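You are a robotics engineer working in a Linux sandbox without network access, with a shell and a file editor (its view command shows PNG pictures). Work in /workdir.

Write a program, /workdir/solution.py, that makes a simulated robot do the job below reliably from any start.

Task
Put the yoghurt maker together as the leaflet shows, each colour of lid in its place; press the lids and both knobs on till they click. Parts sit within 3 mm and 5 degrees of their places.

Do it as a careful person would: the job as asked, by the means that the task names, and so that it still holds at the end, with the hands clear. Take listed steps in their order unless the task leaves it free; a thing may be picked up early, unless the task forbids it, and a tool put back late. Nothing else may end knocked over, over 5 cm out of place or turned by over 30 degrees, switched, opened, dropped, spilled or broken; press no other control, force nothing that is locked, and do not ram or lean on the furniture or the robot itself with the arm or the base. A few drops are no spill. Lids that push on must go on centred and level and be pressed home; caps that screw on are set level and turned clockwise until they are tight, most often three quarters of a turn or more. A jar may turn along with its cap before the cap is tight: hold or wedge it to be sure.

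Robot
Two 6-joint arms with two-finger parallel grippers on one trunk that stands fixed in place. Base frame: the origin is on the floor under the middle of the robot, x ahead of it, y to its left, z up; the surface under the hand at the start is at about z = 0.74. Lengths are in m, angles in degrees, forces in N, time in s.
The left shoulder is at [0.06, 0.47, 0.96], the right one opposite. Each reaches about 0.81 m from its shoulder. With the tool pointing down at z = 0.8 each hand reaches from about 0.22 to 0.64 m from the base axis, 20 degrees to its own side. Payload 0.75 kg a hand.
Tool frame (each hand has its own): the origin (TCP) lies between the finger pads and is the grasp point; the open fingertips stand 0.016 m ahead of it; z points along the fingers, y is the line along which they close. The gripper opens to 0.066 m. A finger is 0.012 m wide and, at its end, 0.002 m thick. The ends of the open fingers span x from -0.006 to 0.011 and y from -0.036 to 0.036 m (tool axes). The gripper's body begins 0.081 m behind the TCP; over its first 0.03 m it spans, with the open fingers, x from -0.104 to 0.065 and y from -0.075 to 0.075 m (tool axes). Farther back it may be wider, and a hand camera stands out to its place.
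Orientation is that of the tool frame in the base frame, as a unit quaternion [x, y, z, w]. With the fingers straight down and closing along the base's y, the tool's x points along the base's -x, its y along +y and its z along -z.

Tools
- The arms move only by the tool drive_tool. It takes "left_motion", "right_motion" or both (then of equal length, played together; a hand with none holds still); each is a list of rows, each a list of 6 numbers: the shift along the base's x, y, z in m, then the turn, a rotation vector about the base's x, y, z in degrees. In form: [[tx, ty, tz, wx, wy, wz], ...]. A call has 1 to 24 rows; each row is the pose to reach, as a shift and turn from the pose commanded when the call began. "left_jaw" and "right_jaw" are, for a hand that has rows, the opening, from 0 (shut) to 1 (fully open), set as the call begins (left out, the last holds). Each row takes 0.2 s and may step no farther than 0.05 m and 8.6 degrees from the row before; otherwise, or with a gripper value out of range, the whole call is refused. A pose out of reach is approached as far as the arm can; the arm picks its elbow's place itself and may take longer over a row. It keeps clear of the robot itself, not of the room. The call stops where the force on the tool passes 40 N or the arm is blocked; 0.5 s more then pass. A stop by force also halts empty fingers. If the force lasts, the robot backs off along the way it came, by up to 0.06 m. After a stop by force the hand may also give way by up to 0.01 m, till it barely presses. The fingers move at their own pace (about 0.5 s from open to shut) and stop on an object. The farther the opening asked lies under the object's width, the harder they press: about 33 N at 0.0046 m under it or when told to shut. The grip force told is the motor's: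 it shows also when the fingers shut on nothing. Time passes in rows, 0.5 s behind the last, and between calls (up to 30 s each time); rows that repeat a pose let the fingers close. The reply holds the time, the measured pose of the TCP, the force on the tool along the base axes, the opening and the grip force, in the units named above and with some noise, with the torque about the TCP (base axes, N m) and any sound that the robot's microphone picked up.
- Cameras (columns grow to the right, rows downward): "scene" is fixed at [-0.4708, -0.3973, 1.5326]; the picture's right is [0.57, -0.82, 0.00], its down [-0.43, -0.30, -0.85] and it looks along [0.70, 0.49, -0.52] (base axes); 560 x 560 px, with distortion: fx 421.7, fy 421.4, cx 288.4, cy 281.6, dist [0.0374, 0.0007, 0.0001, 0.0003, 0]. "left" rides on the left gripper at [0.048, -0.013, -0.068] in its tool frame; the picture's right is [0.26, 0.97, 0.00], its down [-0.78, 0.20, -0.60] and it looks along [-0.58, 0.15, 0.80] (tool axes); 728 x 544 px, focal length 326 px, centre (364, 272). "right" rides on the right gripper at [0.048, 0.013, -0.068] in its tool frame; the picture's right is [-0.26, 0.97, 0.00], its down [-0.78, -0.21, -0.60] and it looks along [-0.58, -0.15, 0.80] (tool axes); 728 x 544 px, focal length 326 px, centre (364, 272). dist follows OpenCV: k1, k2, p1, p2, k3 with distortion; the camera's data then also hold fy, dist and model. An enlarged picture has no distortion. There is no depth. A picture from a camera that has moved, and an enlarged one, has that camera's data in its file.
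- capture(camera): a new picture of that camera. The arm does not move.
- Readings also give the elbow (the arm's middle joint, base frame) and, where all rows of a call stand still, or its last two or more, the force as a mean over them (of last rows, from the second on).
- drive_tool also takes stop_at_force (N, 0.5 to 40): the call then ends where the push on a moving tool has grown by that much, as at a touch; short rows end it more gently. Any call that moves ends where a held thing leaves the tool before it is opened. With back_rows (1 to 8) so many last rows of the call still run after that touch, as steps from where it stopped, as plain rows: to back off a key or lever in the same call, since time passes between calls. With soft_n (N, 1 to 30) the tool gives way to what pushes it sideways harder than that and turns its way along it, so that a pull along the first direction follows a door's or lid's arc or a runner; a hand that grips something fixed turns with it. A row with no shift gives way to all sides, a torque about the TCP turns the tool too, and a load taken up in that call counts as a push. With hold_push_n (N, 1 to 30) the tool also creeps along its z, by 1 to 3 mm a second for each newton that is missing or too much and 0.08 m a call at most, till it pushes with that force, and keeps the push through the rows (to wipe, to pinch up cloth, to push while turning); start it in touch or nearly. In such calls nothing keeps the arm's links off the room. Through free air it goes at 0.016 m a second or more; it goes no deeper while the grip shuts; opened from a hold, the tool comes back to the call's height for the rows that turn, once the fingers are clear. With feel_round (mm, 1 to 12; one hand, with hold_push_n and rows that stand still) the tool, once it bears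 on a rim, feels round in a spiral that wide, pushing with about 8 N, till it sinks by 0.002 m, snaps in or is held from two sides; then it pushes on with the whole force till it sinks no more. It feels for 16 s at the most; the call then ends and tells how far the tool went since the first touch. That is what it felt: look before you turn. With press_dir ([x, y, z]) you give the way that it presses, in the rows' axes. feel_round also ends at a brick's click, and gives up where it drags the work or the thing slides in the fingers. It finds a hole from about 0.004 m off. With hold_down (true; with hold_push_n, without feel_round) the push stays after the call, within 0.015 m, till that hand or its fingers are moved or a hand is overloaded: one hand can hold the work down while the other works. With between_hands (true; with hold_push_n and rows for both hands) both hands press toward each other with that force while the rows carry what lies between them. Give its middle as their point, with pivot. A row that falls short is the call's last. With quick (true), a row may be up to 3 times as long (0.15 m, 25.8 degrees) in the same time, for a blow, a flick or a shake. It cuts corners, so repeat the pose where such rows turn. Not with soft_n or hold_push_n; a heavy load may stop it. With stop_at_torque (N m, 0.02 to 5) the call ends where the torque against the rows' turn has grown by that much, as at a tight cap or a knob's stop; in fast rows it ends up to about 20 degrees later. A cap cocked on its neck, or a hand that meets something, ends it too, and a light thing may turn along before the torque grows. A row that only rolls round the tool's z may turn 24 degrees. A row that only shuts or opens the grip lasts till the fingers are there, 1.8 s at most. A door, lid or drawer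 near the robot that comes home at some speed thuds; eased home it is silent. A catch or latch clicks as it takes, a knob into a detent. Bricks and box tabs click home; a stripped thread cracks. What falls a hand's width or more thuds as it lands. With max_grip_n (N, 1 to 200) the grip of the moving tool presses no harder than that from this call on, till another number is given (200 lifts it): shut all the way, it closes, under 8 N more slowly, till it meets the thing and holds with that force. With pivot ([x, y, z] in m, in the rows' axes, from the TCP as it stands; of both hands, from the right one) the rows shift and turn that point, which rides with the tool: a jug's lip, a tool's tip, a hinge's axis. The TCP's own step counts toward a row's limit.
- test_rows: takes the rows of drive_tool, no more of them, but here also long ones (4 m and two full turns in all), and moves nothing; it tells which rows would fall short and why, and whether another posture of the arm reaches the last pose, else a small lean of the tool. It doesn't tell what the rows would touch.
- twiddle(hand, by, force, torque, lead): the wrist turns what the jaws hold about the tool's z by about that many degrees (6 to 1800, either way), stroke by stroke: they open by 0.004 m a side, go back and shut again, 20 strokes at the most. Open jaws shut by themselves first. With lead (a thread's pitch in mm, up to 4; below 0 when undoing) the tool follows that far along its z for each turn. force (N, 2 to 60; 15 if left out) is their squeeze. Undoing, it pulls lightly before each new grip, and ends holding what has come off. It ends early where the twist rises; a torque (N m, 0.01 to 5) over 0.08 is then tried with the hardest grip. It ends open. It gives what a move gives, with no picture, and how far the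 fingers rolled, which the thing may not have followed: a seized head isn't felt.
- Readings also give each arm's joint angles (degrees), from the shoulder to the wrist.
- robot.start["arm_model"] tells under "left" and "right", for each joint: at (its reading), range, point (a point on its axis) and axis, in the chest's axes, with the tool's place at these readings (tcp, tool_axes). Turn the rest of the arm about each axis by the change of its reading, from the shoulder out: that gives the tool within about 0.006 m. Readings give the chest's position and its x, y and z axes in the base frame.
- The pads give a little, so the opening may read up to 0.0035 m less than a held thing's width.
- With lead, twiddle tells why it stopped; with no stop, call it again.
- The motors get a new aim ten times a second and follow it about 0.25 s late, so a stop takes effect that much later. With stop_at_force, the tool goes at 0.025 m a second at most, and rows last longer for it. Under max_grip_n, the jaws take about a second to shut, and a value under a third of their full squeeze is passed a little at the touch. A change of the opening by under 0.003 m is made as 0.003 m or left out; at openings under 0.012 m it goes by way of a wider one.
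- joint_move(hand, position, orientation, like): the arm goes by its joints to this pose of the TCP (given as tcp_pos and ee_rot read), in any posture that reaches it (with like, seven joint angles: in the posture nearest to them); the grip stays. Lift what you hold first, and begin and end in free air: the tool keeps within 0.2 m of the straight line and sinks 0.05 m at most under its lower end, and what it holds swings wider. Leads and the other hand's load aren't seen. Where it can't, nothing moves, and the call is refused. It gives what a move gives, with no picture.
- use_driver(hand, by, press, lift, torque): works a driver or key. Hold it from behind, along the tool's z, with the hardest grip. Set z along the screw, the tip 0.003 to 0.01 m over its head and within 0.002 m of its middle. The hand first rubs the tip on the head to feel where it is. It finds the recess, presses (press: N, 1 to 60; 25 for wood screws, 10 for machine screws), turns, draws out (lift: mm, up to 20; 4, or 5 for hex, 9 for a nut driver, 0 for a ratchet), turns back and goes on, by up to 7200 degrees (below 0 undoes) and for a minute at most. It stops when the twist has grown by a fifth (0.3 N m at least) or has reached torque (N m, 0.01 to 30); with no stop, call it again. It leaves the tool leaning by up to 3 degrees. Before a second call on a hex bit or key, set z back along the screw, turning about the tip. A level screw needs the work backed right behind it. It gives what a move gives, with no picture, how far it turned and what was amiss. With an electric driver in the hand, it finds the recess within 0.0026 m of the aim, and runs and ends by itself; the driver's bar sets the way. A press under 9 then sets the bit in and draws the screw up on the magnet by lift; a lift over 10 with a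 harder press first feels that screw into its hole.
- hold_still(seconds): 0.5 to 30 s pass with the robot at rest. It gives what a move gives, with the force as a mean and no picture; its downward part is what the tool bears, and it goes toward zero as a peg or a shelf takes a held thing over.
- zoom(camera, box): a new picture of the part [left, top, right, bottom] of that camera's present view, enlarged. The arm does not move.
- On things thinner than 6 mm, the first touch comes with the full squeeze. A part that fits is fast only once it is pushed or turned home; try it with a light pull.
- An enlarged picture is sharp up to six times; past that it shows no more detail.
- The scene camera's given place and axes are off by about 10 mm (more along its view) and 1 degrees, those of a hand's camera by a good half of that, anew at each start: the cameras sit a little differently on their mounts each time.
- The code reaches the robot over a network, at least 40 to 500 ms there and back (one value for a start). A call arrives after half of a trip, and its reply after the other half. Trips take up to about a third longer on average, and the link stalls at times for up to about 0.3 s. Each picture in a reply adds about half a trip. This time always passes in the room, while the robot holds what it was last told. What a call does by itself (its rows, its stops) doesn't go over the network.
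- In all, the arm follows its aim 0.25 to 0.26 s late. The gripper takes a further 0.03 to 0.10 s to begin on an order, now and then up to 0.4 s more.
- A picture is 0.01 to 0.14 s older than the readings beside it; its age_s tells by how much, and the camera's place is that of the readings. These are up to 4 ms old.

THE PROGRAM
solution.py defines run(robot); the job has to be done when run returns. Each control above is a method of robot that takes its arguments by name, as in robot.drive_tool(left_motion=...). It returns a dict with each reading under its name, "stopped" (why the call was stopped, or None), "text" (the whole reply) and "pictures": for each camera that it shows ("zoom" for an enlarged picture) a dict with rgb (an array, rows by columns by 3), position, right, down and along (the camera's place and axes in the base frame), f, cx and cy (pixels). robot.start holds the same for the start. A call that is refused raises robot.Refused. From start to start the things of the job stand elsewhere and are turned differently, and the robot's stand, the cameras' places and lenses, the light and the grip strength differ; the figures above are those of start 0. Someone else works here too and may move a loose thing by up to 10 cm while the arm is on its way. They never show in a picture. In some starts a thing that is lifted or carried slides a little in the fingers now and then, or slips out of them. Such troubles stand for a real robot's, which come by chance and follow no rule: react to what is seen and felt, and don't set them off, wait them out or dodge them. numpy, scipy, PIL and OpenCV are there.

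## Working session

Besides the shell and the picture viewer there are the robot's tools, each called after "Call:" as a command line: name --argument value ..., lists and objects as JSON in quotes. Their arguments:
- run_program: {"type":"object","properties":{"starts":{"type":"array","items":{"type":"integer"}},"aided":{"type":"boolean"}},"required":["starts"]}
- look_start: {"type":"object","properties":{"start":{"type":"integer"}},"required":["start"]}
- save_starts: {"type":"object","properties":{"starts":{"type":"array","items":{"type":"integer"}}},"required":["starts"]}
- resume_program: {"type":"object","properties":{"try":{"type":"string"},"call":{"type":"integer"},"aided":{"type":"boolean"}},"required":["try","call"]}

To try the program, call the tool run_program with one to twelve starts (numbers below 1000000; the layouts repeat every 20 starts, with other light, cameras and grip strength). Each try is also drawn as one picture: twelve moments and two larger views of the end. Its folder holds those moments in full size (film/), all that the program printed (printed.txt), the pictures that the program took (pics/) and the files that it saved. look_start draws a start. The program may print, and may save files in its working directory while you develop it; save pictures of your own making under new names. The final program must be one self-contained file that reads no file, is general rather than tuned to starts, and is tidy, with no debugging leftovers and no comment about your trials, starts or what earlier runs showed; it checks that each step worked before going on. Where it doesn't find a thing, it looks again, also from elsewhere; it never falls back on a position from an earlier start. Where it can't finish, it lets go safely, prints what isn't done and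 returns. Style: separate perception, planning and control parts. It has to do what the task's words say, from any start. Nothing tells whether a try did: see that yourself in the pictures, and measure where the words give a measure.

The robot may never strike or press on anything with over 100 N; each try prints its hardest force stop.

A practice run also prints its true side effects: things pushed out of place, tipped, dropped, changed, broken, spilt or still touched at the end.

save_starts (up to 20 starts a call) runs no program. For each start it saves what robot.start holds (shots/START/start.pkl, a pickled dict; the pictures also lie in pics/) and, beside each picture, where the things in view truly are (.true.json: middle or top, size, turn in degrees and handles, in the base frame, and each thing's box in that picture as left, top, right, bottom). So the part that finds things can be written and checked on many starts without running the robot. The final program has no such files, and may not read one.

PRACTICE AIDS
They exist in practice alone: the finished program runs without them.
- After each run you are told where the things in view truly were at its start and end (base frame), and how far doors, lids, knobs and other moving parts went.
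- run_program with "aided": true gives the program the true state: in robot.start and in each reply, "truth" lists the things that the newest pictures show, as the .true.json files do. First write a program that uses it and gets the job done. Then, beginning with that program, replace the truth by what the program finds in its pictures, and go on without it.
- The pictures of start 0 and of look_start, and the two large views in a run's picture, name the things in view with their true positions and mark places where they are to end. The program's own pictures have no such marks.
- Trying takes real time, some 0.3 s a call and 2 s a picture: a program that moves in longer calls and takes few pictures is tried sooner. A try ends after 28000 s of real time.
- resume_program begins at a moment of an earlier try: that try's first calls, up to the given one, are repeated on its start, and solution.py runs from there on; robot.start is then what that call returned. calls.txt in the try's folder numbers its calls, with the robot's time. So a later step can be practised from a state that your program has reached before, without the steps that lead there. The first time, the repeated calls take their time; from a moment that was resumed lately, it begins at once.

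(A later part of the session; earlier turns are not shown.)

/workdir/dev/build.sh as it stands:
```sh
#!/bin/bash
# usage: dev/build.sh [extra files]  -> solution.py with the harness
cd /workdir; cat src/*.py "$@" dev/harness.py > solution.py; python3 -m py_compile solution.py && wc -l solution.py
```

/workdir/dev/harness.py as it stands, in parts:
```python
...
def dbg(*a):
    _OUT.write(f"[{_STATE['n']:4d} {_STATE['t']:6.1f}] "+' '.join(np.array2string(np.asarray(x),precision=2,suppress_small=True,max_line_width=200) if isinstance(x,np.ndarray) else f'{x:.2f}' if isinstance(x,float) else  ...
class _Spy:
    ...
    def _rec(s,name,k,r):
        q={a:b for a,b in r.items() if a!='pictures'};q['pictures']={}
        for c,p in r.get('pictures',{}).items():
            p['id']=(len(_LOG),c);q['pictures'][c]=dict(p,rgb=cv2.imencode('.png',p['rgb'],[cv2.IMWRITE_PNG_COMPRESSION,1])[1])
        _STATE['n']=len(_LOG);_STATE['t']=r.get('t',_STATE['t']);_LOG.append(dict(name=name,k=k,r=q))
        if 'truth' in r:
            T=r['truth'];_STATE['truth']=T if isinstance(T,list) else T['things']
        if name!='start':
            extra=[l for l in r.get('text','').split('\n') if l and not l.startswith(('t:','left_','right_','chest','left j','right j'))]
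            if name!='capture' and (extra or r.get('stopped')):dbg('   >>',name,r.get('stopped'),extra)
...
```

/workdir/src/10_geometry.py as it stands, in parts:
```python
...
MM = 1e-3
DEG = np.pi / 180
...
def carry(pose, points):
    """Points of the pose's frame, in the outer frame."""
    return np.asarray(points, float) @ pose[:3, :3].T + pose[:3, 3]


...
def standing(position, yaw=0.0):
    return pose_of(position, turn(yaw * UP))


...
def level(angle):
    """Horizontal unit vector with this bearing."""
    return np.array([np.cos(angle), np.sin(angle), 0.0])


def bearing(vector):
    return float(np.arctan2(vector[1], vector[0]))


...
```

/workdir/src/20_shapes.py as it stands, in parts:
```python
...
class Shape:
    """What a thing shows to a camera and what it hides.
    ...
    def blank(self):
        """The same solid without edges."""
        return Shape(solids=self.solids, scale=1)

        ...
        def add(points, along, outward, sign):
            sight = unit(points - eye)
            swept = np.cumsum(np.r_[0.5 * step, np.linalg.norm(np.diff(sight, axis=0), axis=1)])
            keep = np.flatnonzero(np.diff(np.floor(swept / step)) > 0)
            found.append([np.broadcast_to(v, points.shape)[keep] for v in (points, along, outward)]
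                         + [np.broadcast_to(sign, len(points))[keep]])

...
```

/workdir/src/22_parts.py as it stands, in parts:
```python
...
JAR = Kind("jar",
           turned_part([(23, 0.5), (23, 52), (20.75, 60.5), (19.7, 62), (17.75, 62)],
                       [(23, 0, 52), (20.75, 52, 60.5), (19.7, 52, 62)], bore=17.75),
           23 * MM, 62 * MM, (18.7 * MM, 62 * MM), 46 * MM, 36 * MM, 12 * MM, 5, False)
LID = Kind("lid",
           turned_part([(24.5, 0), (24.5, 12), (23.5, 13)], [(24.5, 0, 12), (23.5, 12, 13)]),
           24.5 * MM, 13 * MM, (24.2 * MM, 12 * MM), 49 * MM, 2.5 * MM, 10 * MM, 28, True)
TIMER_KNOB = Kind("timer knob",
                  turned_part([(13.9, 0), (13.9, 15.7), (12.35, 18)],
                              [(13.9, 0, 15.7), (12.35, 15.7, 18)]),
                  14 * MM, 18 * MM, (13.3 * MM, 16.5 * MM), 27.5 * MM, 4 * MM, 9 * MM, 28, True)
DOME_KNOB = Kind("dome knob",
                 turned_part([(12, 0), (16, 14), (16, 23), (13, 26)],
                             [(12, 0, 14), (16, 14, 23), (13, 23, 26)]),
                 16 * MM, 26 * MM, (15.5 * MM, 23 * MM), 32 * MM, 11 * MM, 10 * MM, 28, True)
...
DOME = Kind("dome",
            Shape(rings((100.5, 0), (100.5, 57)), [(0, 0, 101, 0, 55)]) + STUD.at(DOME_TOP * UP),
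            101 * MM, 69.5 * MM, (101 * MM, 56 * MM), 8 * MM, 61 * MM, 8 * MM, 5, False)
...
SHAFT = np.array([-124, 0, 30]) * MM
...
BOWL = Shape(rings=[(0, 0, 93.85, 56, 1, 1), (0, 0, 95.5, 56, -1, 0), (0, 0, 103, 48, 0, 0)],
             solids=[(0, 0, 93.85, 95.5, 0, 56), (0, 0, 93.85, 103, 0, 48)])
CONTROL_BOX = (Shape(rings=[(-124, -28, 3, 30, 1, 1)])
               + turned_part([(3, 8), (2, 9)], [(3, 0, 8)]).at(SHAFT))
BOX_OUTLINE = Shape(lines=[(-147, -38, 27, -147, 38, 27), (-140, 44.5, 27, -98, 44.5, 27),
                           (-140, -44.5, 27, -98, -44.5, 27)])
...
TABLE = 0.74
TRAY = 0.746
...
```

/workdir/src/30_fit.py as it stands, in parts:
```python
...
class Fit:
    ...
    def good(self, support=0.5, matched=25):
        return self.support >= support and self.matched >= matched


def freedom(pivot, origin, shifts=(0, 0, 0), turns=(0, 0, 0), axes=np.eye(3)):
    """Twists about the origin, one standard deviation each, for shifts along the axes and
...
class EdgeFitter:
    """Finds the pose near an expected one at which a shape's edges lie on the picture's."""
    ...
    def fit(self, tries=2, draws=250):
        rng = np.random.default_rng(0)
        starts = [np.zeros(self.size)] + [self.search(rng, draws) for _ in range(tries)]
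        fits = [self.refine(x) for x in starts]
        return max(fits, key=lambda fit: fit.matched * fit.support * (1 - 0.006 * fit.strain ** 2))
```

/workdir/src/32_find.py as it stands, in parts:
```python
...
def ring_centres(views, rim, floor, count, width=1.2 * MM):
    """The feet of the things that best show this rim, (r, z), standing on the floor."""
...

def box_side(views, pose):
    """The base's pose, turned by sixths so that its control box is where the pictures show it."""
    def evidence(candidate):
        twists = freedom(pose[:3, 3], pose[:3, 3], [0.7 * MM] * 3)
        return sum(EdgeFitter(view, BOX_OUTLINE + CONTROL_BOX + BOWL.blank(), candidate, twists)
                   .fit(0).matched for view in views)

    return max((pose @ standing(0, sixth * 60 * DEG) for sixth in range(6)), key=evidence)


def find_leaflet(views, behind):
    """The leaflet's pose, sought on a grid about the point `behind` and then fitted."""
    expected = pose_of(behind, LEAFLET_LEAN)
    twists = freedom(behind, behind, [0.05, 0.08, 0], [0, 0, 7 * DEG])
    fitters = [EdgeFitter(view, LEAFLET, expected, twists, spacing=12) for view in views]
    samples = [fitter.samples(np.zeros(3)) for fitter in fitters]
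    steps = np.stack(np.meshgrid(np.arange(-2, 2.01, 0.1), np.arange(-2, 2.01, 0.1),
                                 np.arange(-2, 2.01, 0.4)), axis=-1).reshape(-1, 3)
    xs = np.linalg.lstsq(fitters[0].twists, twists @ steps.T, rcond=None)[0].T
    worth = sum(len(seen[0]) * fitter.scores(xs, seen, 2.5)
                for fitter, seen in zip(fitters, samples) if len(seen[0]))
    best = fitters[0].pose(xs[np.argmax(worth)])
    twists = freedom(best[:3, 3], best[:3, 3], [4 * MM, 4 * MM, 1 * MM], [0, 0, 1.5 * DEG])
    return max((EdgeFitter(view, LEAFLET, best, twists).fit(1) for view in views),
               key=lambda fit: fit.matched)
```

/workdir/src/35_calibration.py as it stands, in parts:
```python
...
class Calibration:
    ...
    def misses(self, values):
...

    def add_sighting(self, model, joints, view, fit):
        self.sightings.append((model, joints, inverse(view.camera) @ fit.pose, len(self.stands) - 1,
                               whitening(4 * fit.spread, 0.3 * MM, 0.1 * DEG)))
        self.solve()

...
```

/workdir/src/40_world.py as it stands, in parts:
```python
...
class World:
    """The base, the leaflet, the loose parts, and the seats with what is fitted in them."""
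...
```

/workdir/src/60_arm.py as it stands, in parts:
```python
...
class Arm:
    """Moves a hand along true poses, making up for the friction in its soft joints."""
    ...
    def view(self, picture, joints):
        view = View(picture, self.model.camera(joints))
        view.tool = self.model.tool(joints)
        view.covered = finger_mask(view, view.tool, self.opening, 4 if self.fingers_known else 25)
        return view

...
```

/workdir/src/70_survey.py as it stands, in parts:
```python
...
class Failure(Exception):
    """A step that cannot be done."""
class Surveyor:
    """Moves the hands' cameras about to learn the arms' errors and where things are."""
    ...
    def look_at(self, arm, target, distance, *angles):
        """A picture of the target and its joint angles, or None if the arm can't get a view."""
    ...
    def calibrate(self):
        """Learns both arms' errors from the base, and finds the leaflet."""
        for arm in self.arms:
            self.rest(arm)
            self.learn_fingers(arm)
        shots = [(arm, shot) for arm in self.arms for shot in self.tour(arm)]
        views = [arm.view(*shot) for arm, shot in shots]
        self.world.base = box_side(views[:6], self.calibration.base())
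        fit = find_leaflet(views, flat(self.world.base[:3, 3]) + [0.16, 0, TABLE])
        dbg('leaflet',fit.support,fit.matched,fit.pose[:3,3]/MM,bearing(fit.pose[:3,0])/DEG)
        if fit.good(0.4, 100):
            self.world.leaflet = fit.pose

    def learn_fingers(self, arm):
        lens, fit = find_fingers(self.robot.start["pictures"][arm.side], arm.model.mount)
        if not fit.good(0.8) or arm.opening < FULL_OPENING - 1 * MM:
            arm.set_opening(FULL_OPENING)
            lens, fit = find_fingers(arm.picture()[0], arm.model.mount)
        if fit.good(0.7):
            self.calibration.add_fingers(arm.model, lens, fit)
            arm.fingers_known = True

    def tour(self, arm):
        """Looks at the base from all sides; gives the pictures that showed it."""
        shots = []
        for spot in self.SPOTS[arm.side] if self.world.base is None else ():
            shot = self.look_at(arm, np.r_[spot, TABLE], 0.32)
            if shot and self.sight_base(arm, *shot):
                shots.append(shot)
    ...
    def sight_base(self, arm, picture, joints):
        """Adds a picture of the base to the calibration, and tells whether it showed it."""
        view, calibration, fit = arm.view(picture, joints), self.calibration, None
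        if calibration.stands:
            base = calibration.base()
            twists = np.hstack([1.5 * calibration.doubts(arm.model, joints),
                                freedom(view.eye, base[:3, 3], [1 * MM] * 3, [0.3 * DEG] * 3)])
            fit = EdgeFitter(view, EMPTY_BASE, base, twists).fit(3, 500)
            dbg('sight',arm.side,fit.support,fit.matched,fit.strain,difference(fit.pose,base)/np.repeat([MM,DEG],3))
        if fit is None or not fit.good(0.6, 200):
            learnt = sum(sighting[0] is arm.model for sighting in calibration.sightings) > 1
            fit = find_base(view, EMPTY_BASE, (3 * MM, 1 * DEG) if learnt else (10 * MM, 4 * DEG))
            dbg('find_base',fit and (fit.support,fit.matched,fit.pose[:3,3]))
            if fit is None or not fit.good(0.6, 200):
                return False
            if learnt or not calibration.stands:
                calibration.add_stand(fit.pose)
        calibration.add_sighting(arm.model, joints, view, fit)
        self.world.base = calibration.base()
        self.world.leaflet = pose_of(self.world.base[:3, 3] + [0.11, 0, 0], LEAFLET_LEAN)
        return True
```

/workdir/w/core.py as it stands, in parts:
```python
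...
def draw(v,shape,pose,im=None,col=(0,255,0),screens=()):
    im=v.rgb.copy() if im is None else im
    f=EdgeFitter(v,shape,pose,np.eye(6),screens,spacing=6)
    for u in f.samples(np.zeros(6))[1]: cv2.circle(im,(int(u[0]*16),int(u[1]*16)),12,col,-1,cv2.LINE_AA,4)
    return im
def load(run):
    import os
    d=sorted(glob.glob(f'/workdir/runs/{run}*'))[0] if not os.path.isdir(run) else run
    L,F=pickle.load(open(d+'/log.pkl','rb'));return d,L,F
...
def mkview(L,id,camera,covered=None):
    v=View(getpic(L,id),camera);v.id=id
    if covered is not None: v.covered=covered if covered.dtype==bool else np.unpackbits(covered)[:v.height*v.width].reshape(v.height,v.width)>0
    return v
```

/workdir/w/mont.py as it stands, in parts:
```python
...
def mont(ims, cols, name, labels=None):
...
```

```bash
cd /workdir
cat > w/s2.py <<'EOF'
from core import *
d,L,F=load('008')
out,base,leaf=pickle.load(open(d+'/survey.pkl','rb'))
base=base@standing(0,np.pi)
V=[];seen=set()
for f in F:
    if f['id'] and f['id'] not in seen and f['covered'] is not None and f['id'][0]>0 and f['id'][0]<40:
        seen.add(f['id']);V.append(mkview(L,f['id'],f['camera'],f['covered']))
BOX=Shape(lines=BOX_OUTLINE.lines,scale=1)+CONTROL_BOX+BOWL.blank()
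for k in range(6):
    c=base@standing(0,k*60*DEG);tw=freedom(c[:3,3],c[:3,3],[0.7*MM]*3)
    print(k,[(f.matched,round(f.support,2)) for f in (EdgeFitter(v,BOX,c,tw).fit(0) for v in V[1:8])])
    print('   ',[(f.matched,round(f.support,2)) for f in (EdgeFitter(v,CONTROL_BOX+BOWL.blank(),c,tw,spacing=2).fit(0) for v in V[1:8])])
mont([draw(v,BOX,base) for v in V[1:5]],2,'w/a.png')
EOF
rm -f w/a.png; python3 w/s2.py
```

```text
0 [(2, 0.29), (0, 0.0), (0, 0.0), (0, 0.0), (0, 0.0), (26, 0.7), (0, 0.0)]
    [(0, 0.0), (0, 0.0), (0, 0.0), (0, 0.0), (0, 0.0), (32, 0.82), (0, 0.0)]
1 [(10, 0.28), (5, 0.24), (8, 0.21), (13, 0.32), (9, 0.33), (2, 0.25), (4, 0.13)]
    [(3, 0.11), (9, 0.32), (12, 0.35), (14, 0.36), (4, 0.16), (0, 0.0), (2, 0.06)]
2 [(6, 0.19), (3, 0.16), (5, 0.16), (8, 0.23), (14, 0.38), (12, 0.71), (0, 0.0)]
    [(6, 0.25), (7, 0.39), (15, 0.5), (9, 0.26), (8, 0.25), (0, 0.0), (0, 0.0)]
3 [(5, 0.16), (6, 0.22), (5, 0.17), (12, 0.52), (6, 0.4), (8, 0.24), (8, 0.44)]
    [(3, 0.12), (1, 0.05), (13, 0.46), (12, 0.46), (0, 0.0), (6, 0.19), (4, 0.5)]
4 [(4, 0.09), (3, 0.12), (4, 0.09), (6, 0.11), (7, 0.12), (0, 0.0), (11, 0.22)]
    [(0, 0.0), (0, 0.0), (0, 0.0), (2, 0.05), (5, 0.11), (0, 0.0), (3, 0.08)]
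5 [(2, 0.25), (0, 0.0), (0, 0.0), (0, 0.0), (0, 0.0), (0, 0.0), (1, 0.11)]
    [(0, 0.0), (0, 0.0), (0, 0.0), (0, 0.0), (0, 0.0), (0, 0.0), (0, 0.0)]
```

View /workdir/w/a.png

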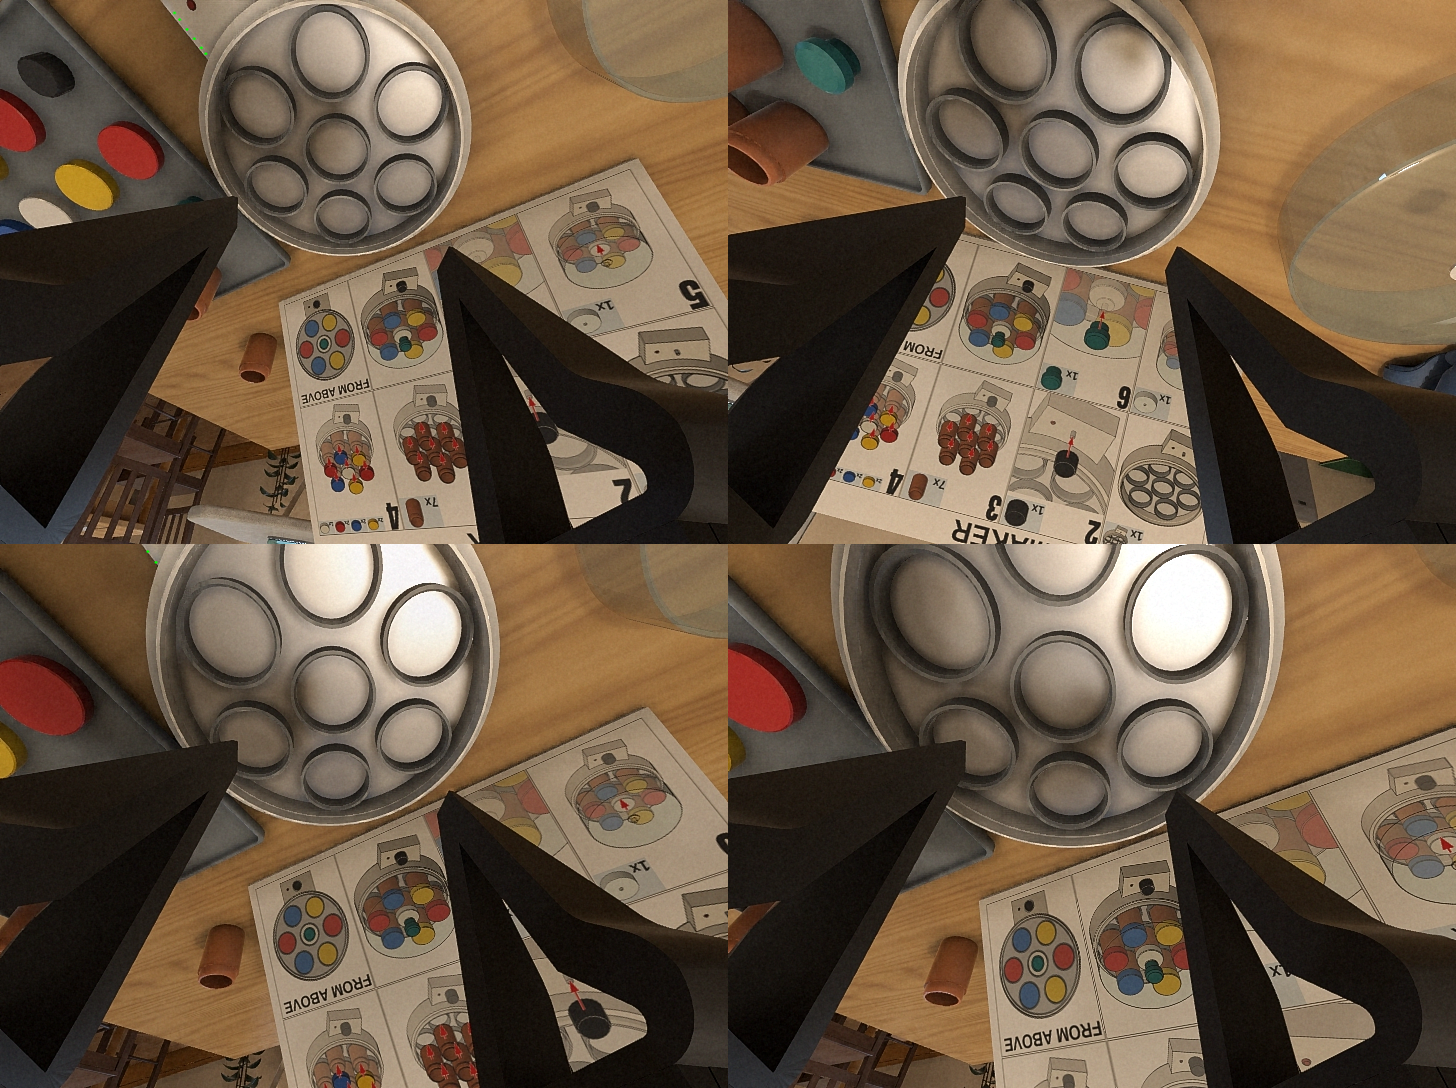

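```bash
cd /workdir && python3 - <<'EOF'
import json,numpy as np
for s in range(20):
    T=json.load(open(f'shots/{s}/pics/000_scene.true.json'))['things']
    P=np.array([t['centre'] for t in T if 'jar' in t['name']]);tr=P[(abs(P[:,2]-.771)>.002)];st=P[abs(P[:,2]-.771)<.002]
    mk=[t for t in T if t['name']=='yoghurt maker'][0];dm=[t for t in T if 'dome' in t['name']]
    print(s,'tray',tr[:,:2].min(0),tr[:,:2].max(0),'stray',st[:,:2].tolist(),'mk',mk['centre'][:2],mk['yaw'],'dome',dm and dm[0]['centre'][:2],[t['name'] for t in T if 'jar' not in t['name'] and 'maker' not in t['name']])
EOF
python3 - <<'EOF'
import re
p='/workdir/src/32_find.py';s=open(p).read()
a=s.index('def box_side');b=s.index('def find_leaflet')
s=s[:a]+'''def shows_box(view, base):
    """Whether the picture shows the control box where this pose of the base has it."""
    twists = freedom(base[:3, 3], base[:3, 3], [1 * MM] * 3)
    shape = BOX_OUTLINE + CONTROL_BOX + BOWL.blank()
    return EdgeFitter(view, shape, base, twists, spacing=3).fit(1).good(0.55, 40)


'''+s[b:]
open(p,'w').write(s)
p='/workdir/src/35_calibration.py';s=open(p).read()
s=s.replace('''    def add_sighting(''','''    def turn_base(self, angle):
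        """Takes the base to face another way, in which its bowl looks the same."""
        change = standing(0, angle)
        self.stands = [stand @ change for stand in self.stands]
        self.sightings = [(model, joints, seen @ change, stand, scale)
                          for model, joints, seen, stand, scale in self.sightings]

    def add_sighting(''')
open(p,'w').write(s)
p='/workdir/src/70_survey.py';s=open(p).read()
s=s.replace("fit.good(0.6, 200)","fit.good(0.5, 300)")
s=s.replace("        self.world.base = box_side(views[:6], self.calibration.base())\n","")
s=s.replace('''            self.world.leaflet = fit.pose

''','''            self.world.leaflet = fit.pose
        self.find_box()
        return views

    def find_box(self):
        """Settles which of the bowl's six like sides bears the control box."""
        for sixth in (0, 0, 1, -1, 2, -2, 3):
            base = self.calibration.base() @ standing(0, sixth * 60 * DEG)
            for arm in self.arms[::-1]:
                shot = self.look_at(arm, carry(base, SHAFT), 0.18, 0, 30 * DEG)
                if shot and shows_box(arm.view(*shot), base):
                    self.calibration.turn_base(sixth * 60 * DEG)
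                    self.world.base = self.calibration.base()
                    return
        raise Failure("the control box was not found")

''',1)
open(p,'w').write(s)
EOF
cat > exp/t1.py <<'EOF'
def run(robot):
    world=World();S=Surveyor(robot,world)
    views=S.calibrate()
    for arm in S.arms: dbg(arm.side,arm.model.errors/np.r_[[DEG]*6,[MM]*3,[DEG]*3,[MM]*3])
    r=S.calibration.misses(S.calibration.values);dbg('rms',float(np.sqrt((r**2).mean())),float(np.abs(r).max()))
    mk=[t for t in robot.start['truth'] if t['name']=='yoghurt maker'][0];a=(mk['yaw']+90)*DEG
    dbg('base err',(world.base[:3,3]-np.r_[mk['centre'][:2],.74]-0.022*level(a))/MM,(bearing(world.base[:3,0])-a)/DEG)
    out=[]
    for arm,spots in zip(S.arms[::-1],([(0.32,-0.10),(0.46,-0.12),(0.62,-0.16),(0.66,-0.32),(0.46,-0.27),(0.32,-0.25)],[(0.34,0.18),(0.42,0.34),(0.55,0.30)])):
        for spot in spots:
            shot=S.look_at(arm,np.r_[spot,TRAY],0.28)
            if shot:
                v=arm.view(*shot);out.append((v.id,v.camera,v.covered));dbg('survey',arm.side,spot,v.eye)
    _pickle.dump((out,world.base,world.leaflet,[(v.id,v.camera,v.covered) for v in views]),open('survey.pkl','wb'))
EOF
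dev/build.sh exp/t1.py
```

```text
0 tray [ 0.33 -0.31] [ 0.54 -0.1 ] stray [[0.696, -0.214]] mk [0.461, 0.069] -89.0 dome [0.475, 0.343] []
1 tray [ 0.28 -0.31] [ 0.502 -0.095] stray [] mk [0.398, 0.078] -83.0 dome [0.361, 0.359] []
2 tray [ 0.33 -0.36] [ 0.54 -0.15] stray [] mk [0.451, 0.031] -92.0 dome [0.456, 0.304] []
3 tray [ 0.28 -0.31] [ 0.49 -0.1 ] stray [] mk [0.383, 0.093] -86.0 dome [0.43, 0.325] []
4 tray [ 0.38 -0.36] [ 0.59 -0.15] stray [[0.701, -0.384]] mk [0.487, 0.024] -90.0 dome [0.506, 0.274] []
5 tray [ 0.38 -0.41] [ 0.59 -0.2 ] stray [] mk [0.493, 0.017] -78.0 dome [0.481, 0.318] []
6 tray [ 0.33 -0.36] [ 0.544 -0.139] stray [] mk [0.471, 0.02] -88.0 dome [0.422, 0.26] []
7 tray [ 0.33 -0.26] [ 0.54 -0.05] stray [[0.633, -0.277]] mk [0.423, 0.123] -91.0 dome [0.481, 0.39] []
8 tray [ 0.28 -0.31] [ 0.49 -0.1 ] stray [] mk [0.416, 0.067] -94.0 dome [0.401, 0.321] []
9 tray [ 0.38 -0.31] [ 0.59 -0.1 ] stray [[0.721, -0.205]] mk [0.524, 0.101] -89.0 dome [0.533, 0.336] []
10 tray [ 0.38 -0.41] [ 0.59 -0.2 ] stray [[0.733, -0.331]] mk [0.51, -0.021] -95.0 dome [0.481, 0.329] []
11 tray [ 0.33 -0.31] [ 0.54 -0.1 ] stray [] mk [0.461, 0.075] -91.0 dome [0.463, 0.328] []
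12 tray [ 0.33 -0.31] [ 0.54 -0.1 ] stray [[0.641, -0.216]] mk [0.458, 0.084] -87.0 dome [0.48, 0.319] []
13 tray [ 0.33 -0.36] [ 0.54 -0.15] stray [[0.639, -0.254]] mk [0.451, 0.032] -95.0 dome [0.463, 0.324] []
14 tray [ 0.38 -0.26] [ 0.59 -0.05] stray [] mk [0.5, 0.123] -87.0 dome [0.503, 0.384] []
15 tray [ 0.28 -0.36] [ 0.49 -0.15] stray [[0.635, -0.364]] mk [0.405, 0.019] -89.0 dome [0.362, 0.251] []
16 tray [ 0.33 -0.36] [ 0.54 -0.15] stray [[0.672, -0.41]] mk [0.448, 0.035] -90.0 dome [0.446, 0.286] []
17 tray [ 0.33 -0.21] [0.54 0.  ] stray [] mk [0.443, 0.172] -89.0 dome [0.462, 0.434] []
18 tray [ 0.33 -0.36] [ 0.54 -0.15] stray [[0.696, -0.34]] mk [0.47, 0.024] -92.0 dome [0.452, 0.272] []
19 tray [ 0.33 -0.36] [ 0.54 -0.15] stray [[0.61, -0.342]] mk [0.429, 0.049] -89.0 dome [0.459, 0.339] []
1228 solution.py
```

Call:
run_program --starts '[1,3,8,10,14]' --aided true

```text
start 1: the program ran to its end; ended at 104 s after 56 calls; force stops 0; side effects: none; picture: runs/011_start1/film.png
truly, at the start (base frame, m): yoghurt maker middle [0.398, 0.078, 0.768], turned -83.0 degrees; stoneware jar middle [0.49, -0.24, 0.777], turned 180.0 degrees; stoneware jar middle [0.49, -0.31, 0.777], turned 180.0 degrees; stoneware jar middle [0.42, -0.24, 0.777], turned 180.0 degrees; stoneware jar middle [0.42, -0.31, 0.777], turned 180.0 degrees; stoneware jar middle [0.49, -0.17, 0.777], turned 180.0 degrees; stoneware jar middle [0.42, -0.17, 0.777], turned 180.0 degrees; stoneware jar middle [0.502, -0.095, 0.777], turned 75.0 degrees; yoghurt maker dome middle [0.361, 0.359, 0.775], turned 24.0 degrees; jar lid middle [0.35, -0.24, 0.752], turned 180.0 degrees; jar lid middle [0.28, -0.17, 0.752], turned 180.0 degrees; jar lid middle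 [0.35, -0.31, 0.752], turned 180.0 degrees; jar lid middle [0.28, -0.24, 0.752], turned 180.0 degrees; jar lid middle [0.35, -0.1, 0.752], turned 180.0 degrees; jar lid middle [0.35, -0.17, 0.752], turned 180.0 degrees; jar lid middle [0.28, -0.31, 0.752], turned 180.0 degrees
truly, at the end (base frame, m): yoghurt maker middle [0.398, 0.078, 0.768], turned -83.0 degrees; stoneware jar middle [0.49, -0.24, 0.777], turned 180.0 degrees; stoneware jar middle [0.49, -0.31, 0.777], turned 180.0 degrees; stoneware jar middle [0.42, -0.24, 0.777], turned 180.0 degrees; stoneware jar middle [0.42, -0.31, 0.777], turned 180.0 degrees; stoneware jar middle [0.49, -0.17, 0.777], turned 180.0 degrees; stoneware jar middle [0.42, -0.17, 0.777], turned 180.0 degrees; stoneware jar middle [0.502, -0.095, 0.777], turned 75.0 degrees; yoghurt maker dome middle [0.361, 0.359, 0.775], turned 24.0 degrees; jar lid middle [0.35, -0.24, 0.752], turned 180.0 degrees; jar lid middle [0.28, -0.17, 0.752], turned 180.0 degrees; jar lid middle [0.35, -0.31, 0.752], turned 180.0 degrees; jar lid middle [0.28, -0.24, 0.752], turned 180.0 degrees; jar lid middle [0.35, -0.1, 0.752], turned 180.0 degrees; jar lid middle [0.35, -0.17, 0.752], turned 180.0 degrees; jar lid middle [0.28, -0.31, 0.752], turned 180.0 degrees

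start 3: the program ran to its end; ended at 107 s after 56 calls; force stops 0; side effects: none; picture: runs/011_start3/film.png
truly, at the start (base frame, m): yoghurt maker middle [0.383, 0.093, 0.768], turned -86.0 degrees; stoneware jar middle [0.49, -0.24, 0.777], turned 180.0 degrees; stoneware jar middle [0.49, -0.31, 0.777], turned 180.0 degrees; stoneware jar middle [0.42, -0.24, 0.777], turned 180.0 degrees; stoneware jar middle [0.42, -0.31, 0.777], turned 180.0 degrees; stoneware jar middle [0.49, -0.17, 0.777], turned 180.0 degrees; stoneware jar middle [0.42, -0.17, 0.777], turned 180.0 degrees; stoneware jar middle [0.49, -0.1, 0.777], turned 180.0 degrees; yoghurt maker dome middle [0.43, 0.325, 0.775], turned -90.0 degrees; jar lid middle [0.35, -0.24, 0.752], turned 180.0 degrees; jar lid middle [0.28, -0.17, 0.752], turned 180.0 degrees; jar lid middle [0.35, -0.31, 0.752], turned 180.0 degrees; jar lid middle [0.28, -0.24, 0.752], turned 180.0 degrees; jar lid middle [0.35, -0.1, 0.752], turned 180.0 degrees; jar lid middle [0.35, -0.17, 0.752], turned 180.0 degrees; jar lid middle [0.28, -0.31, 0.752], turned 180.0 degrees
truly, at the end (base frame, m): yoghurt maker middle [0.383, 0.093, 0.768], turned -86.0 degrees; stoneware jar middle [0.49, -0.24, 0.777], turned 180.0 degrees; stoneware jar middle [0.49, -0.31, 0.777], turned 180.0 degrees; stoneware jar middle [0.42, -0.24, 0.777], turned 180.0 degrees; stoneware jar middle [0.42, -0.31, 0.777], turned 180.0 degrees; stoneware jar middle [0.49, -0.17, 0.777], turned 180.0 degrees; stoneware jar middle [0.42, -0.17, 0.777], turned 180.0 degrees; stoneware jar middle [0.49, -0.1, 0.777], turned 180.0 degrees; yoghurt maker dome middle [0.43, 0.325, 0.775], turned -90.0 degrees; jar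 lid middle [0.35, -0.24, 0.752], turned 180.0 degrees; jar lid middle [0.28, -0.17, 0.752], turned 180.0 degrees; jar lid middle [0.35, -0.31, 0.752], turned 180.0 degrees; jar lid middle [0.28, -0.24, 0.752], turned 180.0 degrees; jar lid middle [0.35, -0.1, 0.752], turned 180.0 degrees; jar lid middle [0.35, -0.17, 0.752], turned 180.0 degrees; jar lid middle [0.28, -0.31, 0.752], turned 180.0 degrees

start 8: the program ran to its end; ended at 97 s after 56 calls; force stops 0; side effects: none; picture: runs/011_start8/film.png
truly, at the start (base frame, m): yoghurt maker middle [0.416, 0.067, 0.768], turned -94.0 degrees; stoneware jar middle [0.49, -0.24, 0.777], turned 180.0 degrees; stoneware jar middle [0.49, -0.31, 0.777], turned 180.0 degrees; stoneware jar middle [0.42, -0.24, 0.777], turned 180.0 degrees; stoneware jar middle [0.42, -0.31, 0.777], turned 180.0 degrees; stoneware jar middle [0.49, -0.17, 0.777], turned 180.0 degrees; stoneware jar middle [0.42, -0.17, 0.777], turned 180.0 degrees; stoneware jar middle [0.49, -0.1, 0.777], turned 180.0 degrees; yoghurt maker dome middle [0.401, 0.321, 0.775], turned -92.0 degrees; jar lid middle [0.35, -0.24, 0.752], turned 180.0 degrees; jar lid middle [0.28, -0.17, 0.752], turned 180.0 degrees; jar lid middle [0.35, -0.31, 0.752], turned 180.0 degrees; jar lid middle [0.28, -0.24, 0.752], turned 180.0 degrees; jar lid middle [0.35, -0.1, 0.752], turned 180.0 degrees; jar lid middle [0.35, -0.17, 0.752], turned 180.0 degrees; jar lid middle [0.28, -0.31, 0.752], turned 180.0 degrees
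truly, at the end (base frame, m): yoghurt maker middle [0.416, 0.067, 0.768], turned -94.0 degrees; stoneware jar middle [0.49, -0.24, 0.777], turned 180.0 degrees; stoneware jar middle [0.49, -0.31, 0.777], turned 180.0 degrees; stoneware jar middle [0.42, -0.24, 0.777], turned 180.0 degrees; stoneware jar middle [0.42, -0.31, 0.777], turned 180.0 degrees; stoneware jar middle [0.49, -0.17, 0.777], turned 180.0 degrees; stoneware jar middle [0.42, -0.17, 0.777], turned 180.0 degrees; stoneware jar middle [0.49, -0.1, 0.777], turned 180.0 degrees; yoghurt maker dome middle [0.401, 0.321, 0.775], turned -92.0 degrees; jar lid middle [0.35, -0.24, 0.752], turned 180.0 degrees; jar lid middle [0.28, -0.17, 0.752], turned 180.0 degrees; jar lid middle [0.35, -0.31, 0.752], turned 180.0 degrees; jar lid middle [0.28, -0.24, 0.752], turned 180.0 degrees; jar lid middle [0.35, -0.1, 0.752], turned 180.0 degrees; jar lid middle [0.35, -0.17, 0.752], turned 180.0 degrees; jar lid middle [0.28, -0.31, 0.752], turned 180.0 degrees

start 10: the program ran to its end; ended at 100 s after 56 calls; force stops 0; side effects: none; picture: runs/011_start10/film.png
truly, at the start (base frame, m): yoghurt maker middle [0.51, -0.021, 0.768], turned -95.0 degrees; stoneware jar middle [0.59, -0.34, 0.777], turned 180.0 degrees; stoneware jar middle [0.59, -0.41, 0.777], turned 180.0 degrees; stoneware jar middle [0.52, -0.34, 0.777], turned 180.0 degrees; stoneware jar middle [0.52, -0.41, 0.777], turned 180.0 degrees; stoneware jar middle [0.59, -0.27, 0.777], turned 180.0 degrees; stoneware jar middle [0.52, -0.27, 0.777], turned 180.0 degrees; stoneware jar middle [0.733, -0.331, 0.771], turned 168.0 degrees; yoghurt maker dome middle [0.481, 0.329, 0.775], turned 90.0 degrees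; jar lid middle [0.45, -0.34, 0.752], turned 180.0 degrees; jar lid middle [0.38, -0.27, 0.752], turned 180.0 degrees; jar lid middle [0.45, -0.41, 0.752], turned 180.0 degrees; jar lid middle [0.38, -0.34, 0.752], turned 180.0 degrees; jar lid middle [0.45, -0.2, 0.752], turned 180.0 degrees; jar lid middle [0.45, -0.27, 0.752], turned 180.0 degrees; jar lid middle [0.38, -0.41, 0.752], turned 180.0 degrees
truly, at the end (base frame, m): yoghurt maker middle [0.51, -0.021, 0.768], turned -95.0 degrees; stoneware jar middle [0.59, -0.34, 0.777], turned 180.0 degrees; stoneware jar middle [0.59, -0.41, 0.777], turned 180.0 degrees; stoneware jar middle [0.52, -0.34, 0.777], turned 180.0 degrees; stoneware jar middle [0.52, -0.41, 0.777], turned 180.0 degrees; stoneware jar middle [0.59, -0.27, 0.777], turned 180.0 degrees; stoneware jar middle [0.52, -0.27, 0.777], turned 180.0 degrees; stoneware jar middle [0.733, -0.331, 0.771], turned 168.0 degrees; yoghurt maker dome middle [0.481, 0.329, 0.775], turned 90.0 degrees; jar lid middle [0.45, -0.34, 0.752], turned 180.0 degrees; jar lid middle [0.38, -0.27, 0.752], turned 180.0 degrees; jar lid middle [0.45, -0.41, 0.752], turned 180.0 degrees; jar lid middle [0.38, -0.34, 0.752], turned 180.0 degrees; jar lid middle [0.45, -0.2, 0.752], turned 180.0 degrees; jar lid middle [0.45, -0.27, 0.752], turned 180.0 degrees; jar lid middle [0.38, -0.41, 0.752], turned 180.0 degrees

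start 14: the program ran to its end; ended at 99 s after 56 calls; force stops 0; side effects: none; picture: runs/011_start14/film.png
truly, at the start (base frame, m): yoghurt maker middle [0.5, 0.123, 0.768], turned -87.0 degrees; stoneware jar middle [0.59, -0.19, 0.777], turned -180.0 degrees; stoneware jar middle [0.59, -0.26, 0.777], turned -180.0 degrees; stoneware jar middle [0.52, -0.19, 0.777], turned -180.0 degrees; stoneware jar middle [0.52, -0.26, 0.777], turned -180.0 degrees; stoneware jar middle [0.59, -0.12, 0.777], turned -180.0 degrees; stoneware jar middle [0.52, -0.12, 0.777], turned -180.0 degrees; stoneware jar middle [0.59, -0.05, 0.777], turned -180.0 degrees; yoghurt maker dome middle [0.503, 0.384, 0.775], turned -98.0 degrees; jar lid middle [0.45, -0.19, 0.752], turned -180.0 degrees; jar lid middle [0.38, -0.12, 0.752], turned 180.0 degrees; jar lid middle [0.45, -0.26, 0.752], turned -180.0 degrees; jar lid middle [0.38, -0.19, 0.752], turned 180.0 degrees; jar lid middle [0.45, -0.05, 0.752], turned -180.0 degrees; jar lid middle [0.45, -0.12, 0.752], turned -180.0 degrees; jar lid middle [0.38, -0.26, 0.752], turned 180.0 degrees
truly, at the end (base frame, m): yoghurt maker middle [0.5, 0.123, 0.768], turned -87.0 degrees; stoneware jar middle [0.59, -0.19, 0.777], turned -180.0 degrees; stoneware jar middle [0.59, -0.26, 0.777], turned -180.0 degrees; stoneware jar middle [0.52, -0.19, 0.777], turned -180.0 degrees; stoneware jar middle [0.52, -0.26, 0.777], turned -180.0 degrees; stoneware jar middle [0.59, -0.12, 0.777], turned -180.0 degrees; stoneware jar middle [0.52, -0.12, 0.777], turned -180.0 degrees; stoneware jar middle [0.59, -0.05, 0.777], turned -180.0 degrees; yoghurt maker dome middle [0.503, 0.384, 0.775], turned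 -98.0 degrees; jar lid middle [0.45, -0.19, 0.752], turned -180.0 degrees; jar lid middle [0.38, -0.12, 0.752], turned 180.0 degrees; jar lid middle [0.45, -0.26, 0.752], turned -180.0 degrees; jar lid middle [0.38, -0.19, 0.752], turned 180.0 degrees; jar lid middle [0.45, -0.05, 0.752], turned -180.0 degrees; jar lid middle [0.45, -0.12, 0.752], turned -180.0 degrees; jar lid middle [0.38, -0.26, 0.752], turned 180.0 degrees
```

```bash
cd /workdir; for d in $(ls -d runs/* | tail -5); do echo $d; grep -v 'survey\|sight' $d/log.txt | cut -c1-170; grep sight $d/log.txt | awk '{for(i=1;i<=NF;i++) if($i=="sight") printf "%s ", $(i+2)}'; echo; done
```

```text
runs/011_start1
[   1    3.5]    >> drive_tool None ['head pan, tilt: [10.1, 53.2]']
[   2    7.0]    >> drive_tool None ['head pan, tilt: [10.1, 53.2]']
[   3   10.9]    >> drive_tool None ['head pan, tilt: [10.1, 53.2]']
[   4   10.9] find_base (0.6887360275150473, 801, array([0.42370704, 0.07090962, 0.7399279 ]))
[   5   13.2]    >> drive_tool None ['head pan, tilt: [10.1, 53.2]']
[   7   17.4]    >> drive_tool None ['head pan, tilt: [10.1, 53.2]']
[   9   21.8]    >> drive_tool None ['head pan, tilt: [10.1, 53.2]']
[  11   24.3]    >> drive_tool None ['head pan, tilt: [10.1, 53.2]']
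[  13   27.1]    >> drive_tool None ['head pan, tilt: [10.1, 53.2]']
[  15   31.2]    >> drive_tool None ['head pan, tilt: [10.1, 53.2]']
[  17   35.7]    >> drive_tool None ['head pan, tilt: [10.1, 53.2]']
[  19   39.4]    >> drive_tool None ['head pan, tilt: [10.1, 53.2]']
[  20   43.7]    >> drive_tool None ['head pan, tilt: [10.1, 53.2]']
[  22   48.0]    >> drive_tool None ['head pan, tilt: [10.1, 53.2]']
[  24   52.1]    >> drive_tool None ['head pan, tilt: [10.1, 53.2]']
[  26   54.9]    >> drive_tool None ['head pan, tilt: [10.1, 53.2]']
[  28   57.8]    >> drive_tool None ['head pan, tilt: [10.1, 53.2]']
[  30   61.8]    >> drive_tool None ['head pan, tilt: [10.1, 53.2]']
[  32   66.3]    >> drive_tool None ['head pan, tilt: [10.1, 53.2]']
[  34   69.5]    >> drive_tool None ['head pan, tilt: [10.1, 53.2]']
[  35   69.5] leaflet 0.87 299 [568.54  57.5  738.6 ] 0.34
[  36   77.0]    >> drive_tool None ['head pan, tilt: [10.1, 53.2]']
[  37   77.0] left [-0.32 -0.28  0.26 -0.34  1.62 -2.23 -0.34  4.57  4.56 -0.4   0.18  0.09  0.01  0.53  0.52]
[  37   77.0] right [  0.29  -0.37   0.39   0.92  -0.94  -2.58   4.65   1.27 -23.96   0.7   -0.18  -0.07  -0.01  -0.53   0.69]
[  37   77.0] rms 0.49 2.40
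[  37   77.0] base err [-3.9   3.6  -0.11] 0.55
[  38   80.1]    >> drive_tool None ['head pan, tilt: [10.1, 53.2]']
[  40   82.6]    >> drive_tool None ['head pan, tilt: [10.1, 53.2]']
[  42   85.2]    >> drive_tool None ['head pan, tilt: [10.1, 53.2]']
[  44   87.9]    >> drive_tool None ['head pan, tilt: [10.1, 53.2]']
[  46   90.7]    >> drive_tool None ['head pan, tilt: [10.1, 53.2]']
[  48   93.2]    >> drive_tool None ['head pan, tilt: [10.1, 53.2]']
[  50   95.7]    >> drive_tool None ['head pan, tilt: [10.1, 53.2]']
[  51   98.4]    >> drive_tool None ['head pan, tilt: [10.1, 53.2]']
[  53  101.2]    >> drive_tool None ['head pan, tilt: [10.1, 53.2]']
[  55  103.9]    >> drive_tool None ['head pan, tilt: [10.1, 53.2]']
[  56  103.9] real 104.73 cpu 17.77
0.66 0.70 0.75 0.79 0.76 0.73 0.79 0.59 0.65 0.67 0.62 0.72 0.69 0.68 0.69 
runs/011_start10
[   4   11.2] find_base (0.75642965204236, 500, array([ 0.52919596, -0.02419307,  0.74016059]))
[  35   67.5] leaflet 0.75 303 [678.09 -49.1  740.5 ] -0.06
[  37   75.1] left [ -0.14  -0.01   0.05  -0.79   0.06  -0.24  -4.88   4.13 -18.13  -0.46  -0.33   0.07   0.     0.33  -0.06]
[  37   75.1] right [-0.07  0.12 -0.47  1.65 -0.87 -0.98  0.75  1.02  6.79  0.19 -0.12  0.58 -0.   -0.33  1.03]
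[  37   75.1] rms 0.49 1.81
[  37   75.1] base err [ 1.89  4.15 -0.09] 0.07
[  56   99.8] real 102.16 cpu 18.02
0.84 0.86 0.87 0.87 0.84 0.86 0.89 0.59 0.65 0.69 0.73 0.78 0.76 0.77 0.75 
runs/011_start14
[   4    9.7] find_base (0.7272727272727273, 864, array([0.53208969, 0.13899125, 0.74027885]))
[  35   66.5] leaflet 0.86 304 [666.06 100.69 739.21] 1.03
[  37   73.4] left [-0.72 -0.09 -0.09  3.71 -0.74 -0.78  1.89 -2.07 -0.24  0.23 -0.25  0.18 -0.02  1.42  0.98]
[  37   73.4] right [-2.13 -0.79  1.13  4.75  0.66 -2.15  3.91  3.6  -2.28 -0.21  0.19  0.18  0.02 -1.42  0.2 ]
[  37   73.4] rms 0.51 1.57
[  37   73.4] base err [ 0.76 -4.55 -0.11] -0.14
[  56   98.9] real 97.87 cpu 17.62
0.76 0.82 0.85 0.88 0.84 0.84 0.89 0.66 0.71 0.70 0.76 0.73 0.80 0.80 0.83 
runs/011_start3
[   4    9.9] find_base (0.8058771148708815, 905, array([0.4091166 , 0.10165334, 0.73659467]))
[  35   70.7] leaflet 0.79 313 [564.32 118.69 741.31] -3.49
[  37   78.3] left [ -0.2   -0.28   0.23   1.63  -0.6   -2.61  -0.28  -1.09 -10.18  -0.17  -0.5   -0.02   0.     1.     0.58]
[  37   78.3] right [-0.11  0.06 -0.44  0.09  1.14 -1.05 -0.67  0.93 -1.37 -0.35 -0.3  -0.3  -0.   -1.    0.05]
[  37   78.3] rms 0.40 1.41
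[  37   78.3] base err [-0.92 -2.4  -0.06] -0.19
[  56  106.6] real 104.95 cpu 17.61
0.81 0.83 0.86 0.85 0.88 0.86 0.91 0.67 0.77 0.84 0.78 0.83 0.83 0.82 0.85 
runs/011_start8
[   4    9.9] find_base (0.752913752913753, 969, array([0.45353106, 0.09335133, 0.72962015]))
[  35   64.6] leaflet 0.74 318 [570.04  69.64 740.68] -2.14
[  37   71.9] left [-2.78 -0.54  0.12  7.85 -1.17  1.03  1.48  2.86 -3.66  0.28  0.32  0.02  0.04  0.84  0.12]
[  37   71.9] right [  0.05  -0.07   0.05  -0.87  -0.78   2.13  -3.18   0.71 -11.32   0.21  -0.31  -0.57  -0.04  -0.84   0.66]
[  37   71.9] rms 0.49 1.96
[  37   71.9] base err [ 3.93 -3.2  -0.07] -0.26
[  56   96.9] real 98.90 cpu 17.69
0.78 0.84 0.88 0.90 0.89 0.87 0.90 0.67 0.76 0.85 0.78 0.83 0.83 0.82 0.85 
```

```bash
cd /workdir && sed -i "s/'chest','left j','right j'/'chest','left j','right j','head pan'/" dev/harness.py && cat > w/s3.py <<'EOF'
from core import *
import time
for run in sorted(glob.glob('runs/011*')):
    d,L,F=load(run);out,base,leaf,tour=pickle.load(open(d+'/survey.pkl','rb'))
    V=[mkview(L,*o) for o in out];T=L[0]['r']['truth']
    P={k:np.array([t['centre'][:2] for t in T if t['name']==n]) for k,n in ((JAR,'stoneware jar'),(LID,'jar lid'),(DOME,'yoghurt maker dome'))}
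    x0,y1=P[LID][:,0].min(),P[LID][:,1].max();P[TIMER_KNOB]=np.array([[x0,y1]]);P[DOME_KNOB]=np.array([[x0+.14,y1]])
    print(run)
    for k in (JAR,LID,TIMER_KNOB,DOME_KNOB,DOME):
        t=time.time();C=ring_centres(V if k is not DOME else V[-3:],k.rim,TRAY if k is not DOME else TABLE,25)
        C=np.array(C);D=np.linalg.norm(C[:,None,:2]-P[k][None],axis=2)
        print('  ',k.name,'rank',D.argmin(0),'dist',D.min(0)/MM,round(time.time()-t,1))
    ims=[]
    if '10' in run[-2:]:
      for v in V:
        im=v.rgb.copy();ims.append(cv2.resize(im[::-1,::-1],None,fx=.8,fy=.8,interpolation=cv2.INTER_AREA))
      mont(ims,3,'w/a.png',[v.id for v in V])
EOF
rm -f w/a.png; python3 w/s3.py
```

```text
runs/011_start1
   jar rank [4 2 1 3 6 0 5] dist [4.47 2.06 2.55 2.06 3.61 3.16 4.61] 1.0
   lid rank [2 3 4 5 1 0 6] dist [2.92 2.5  2.5  2.24 3.61 3.35 0.71] 1.0
   timer knob rank [1] dist [4.03] 0.9
   dome knob rank [0] dist [5.32] 0.9
   dome rank [0] dist [8.73] 0.3
runs/011_start10
   jar rank [0 6 3 8 2 1 7] dist [5.7  6.36 6.52 6.26 6.02 6.04 7.38] 0.9
   lid rank [3 2 5 4 1 0 6] dist [4.95 3.91 4.61 4.92 3.61 4.3  4.74] 0.9
   timer knob rank [0] dist [5.41] 0.8
   dome knob rank [0] dist [5.15] 0.8
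   dome rank [0] dist [5.39] 0.3
runs/011_start14
   jar rank [1 0 5 2 4 3 6] dist [8.14 8.49 6.4  7.91 7.81 7.07 7.5 ] 0.9
   lid rank [4 2 3 1 5 0 6] dist [7.78 6.73 7.11 6.02 5.15 6.4  7.5 ] 0.9
   timer knob rank [1] dist [6.36] 0.8
   dome knob rank [0] dist [4.92] 0.8
   dome rank [0] dist [5.22] 0.3
runs/011_start3
   jar rank [2 5 1 4 6 0 3] dist [4.03 4.47 2.06 4.72 3.61 1.58 2.55] 0.9
   lid rank [2 3 5 4 1 0 6] dist [2.5  2.5  3.91 2.83 1.8  2.12 2.24] 0.9
   timer knob rank [1] dist [1.12] 0.9
   dome knob rank [0] dist [1.41] 0.8
   dome rank [0] dist [3.04] 0.3
runs/011_start8
   jar rank [2 4 0 5 6 1 3] dist [4.3  4.72 6.1  5.32 3.91 4.61 4.72] 0.9
   lid rank [2 3 4 5 1 0 6] dist [4.61 3.91 3.91 4.3  5.   4.24 4.72] 0.9
   timer knob rank [1] dist [3.54] 0.8
   dome knob rank [0] dist [3.2] 0.8
   dome rank [0] dist [4.61] 0.3
```

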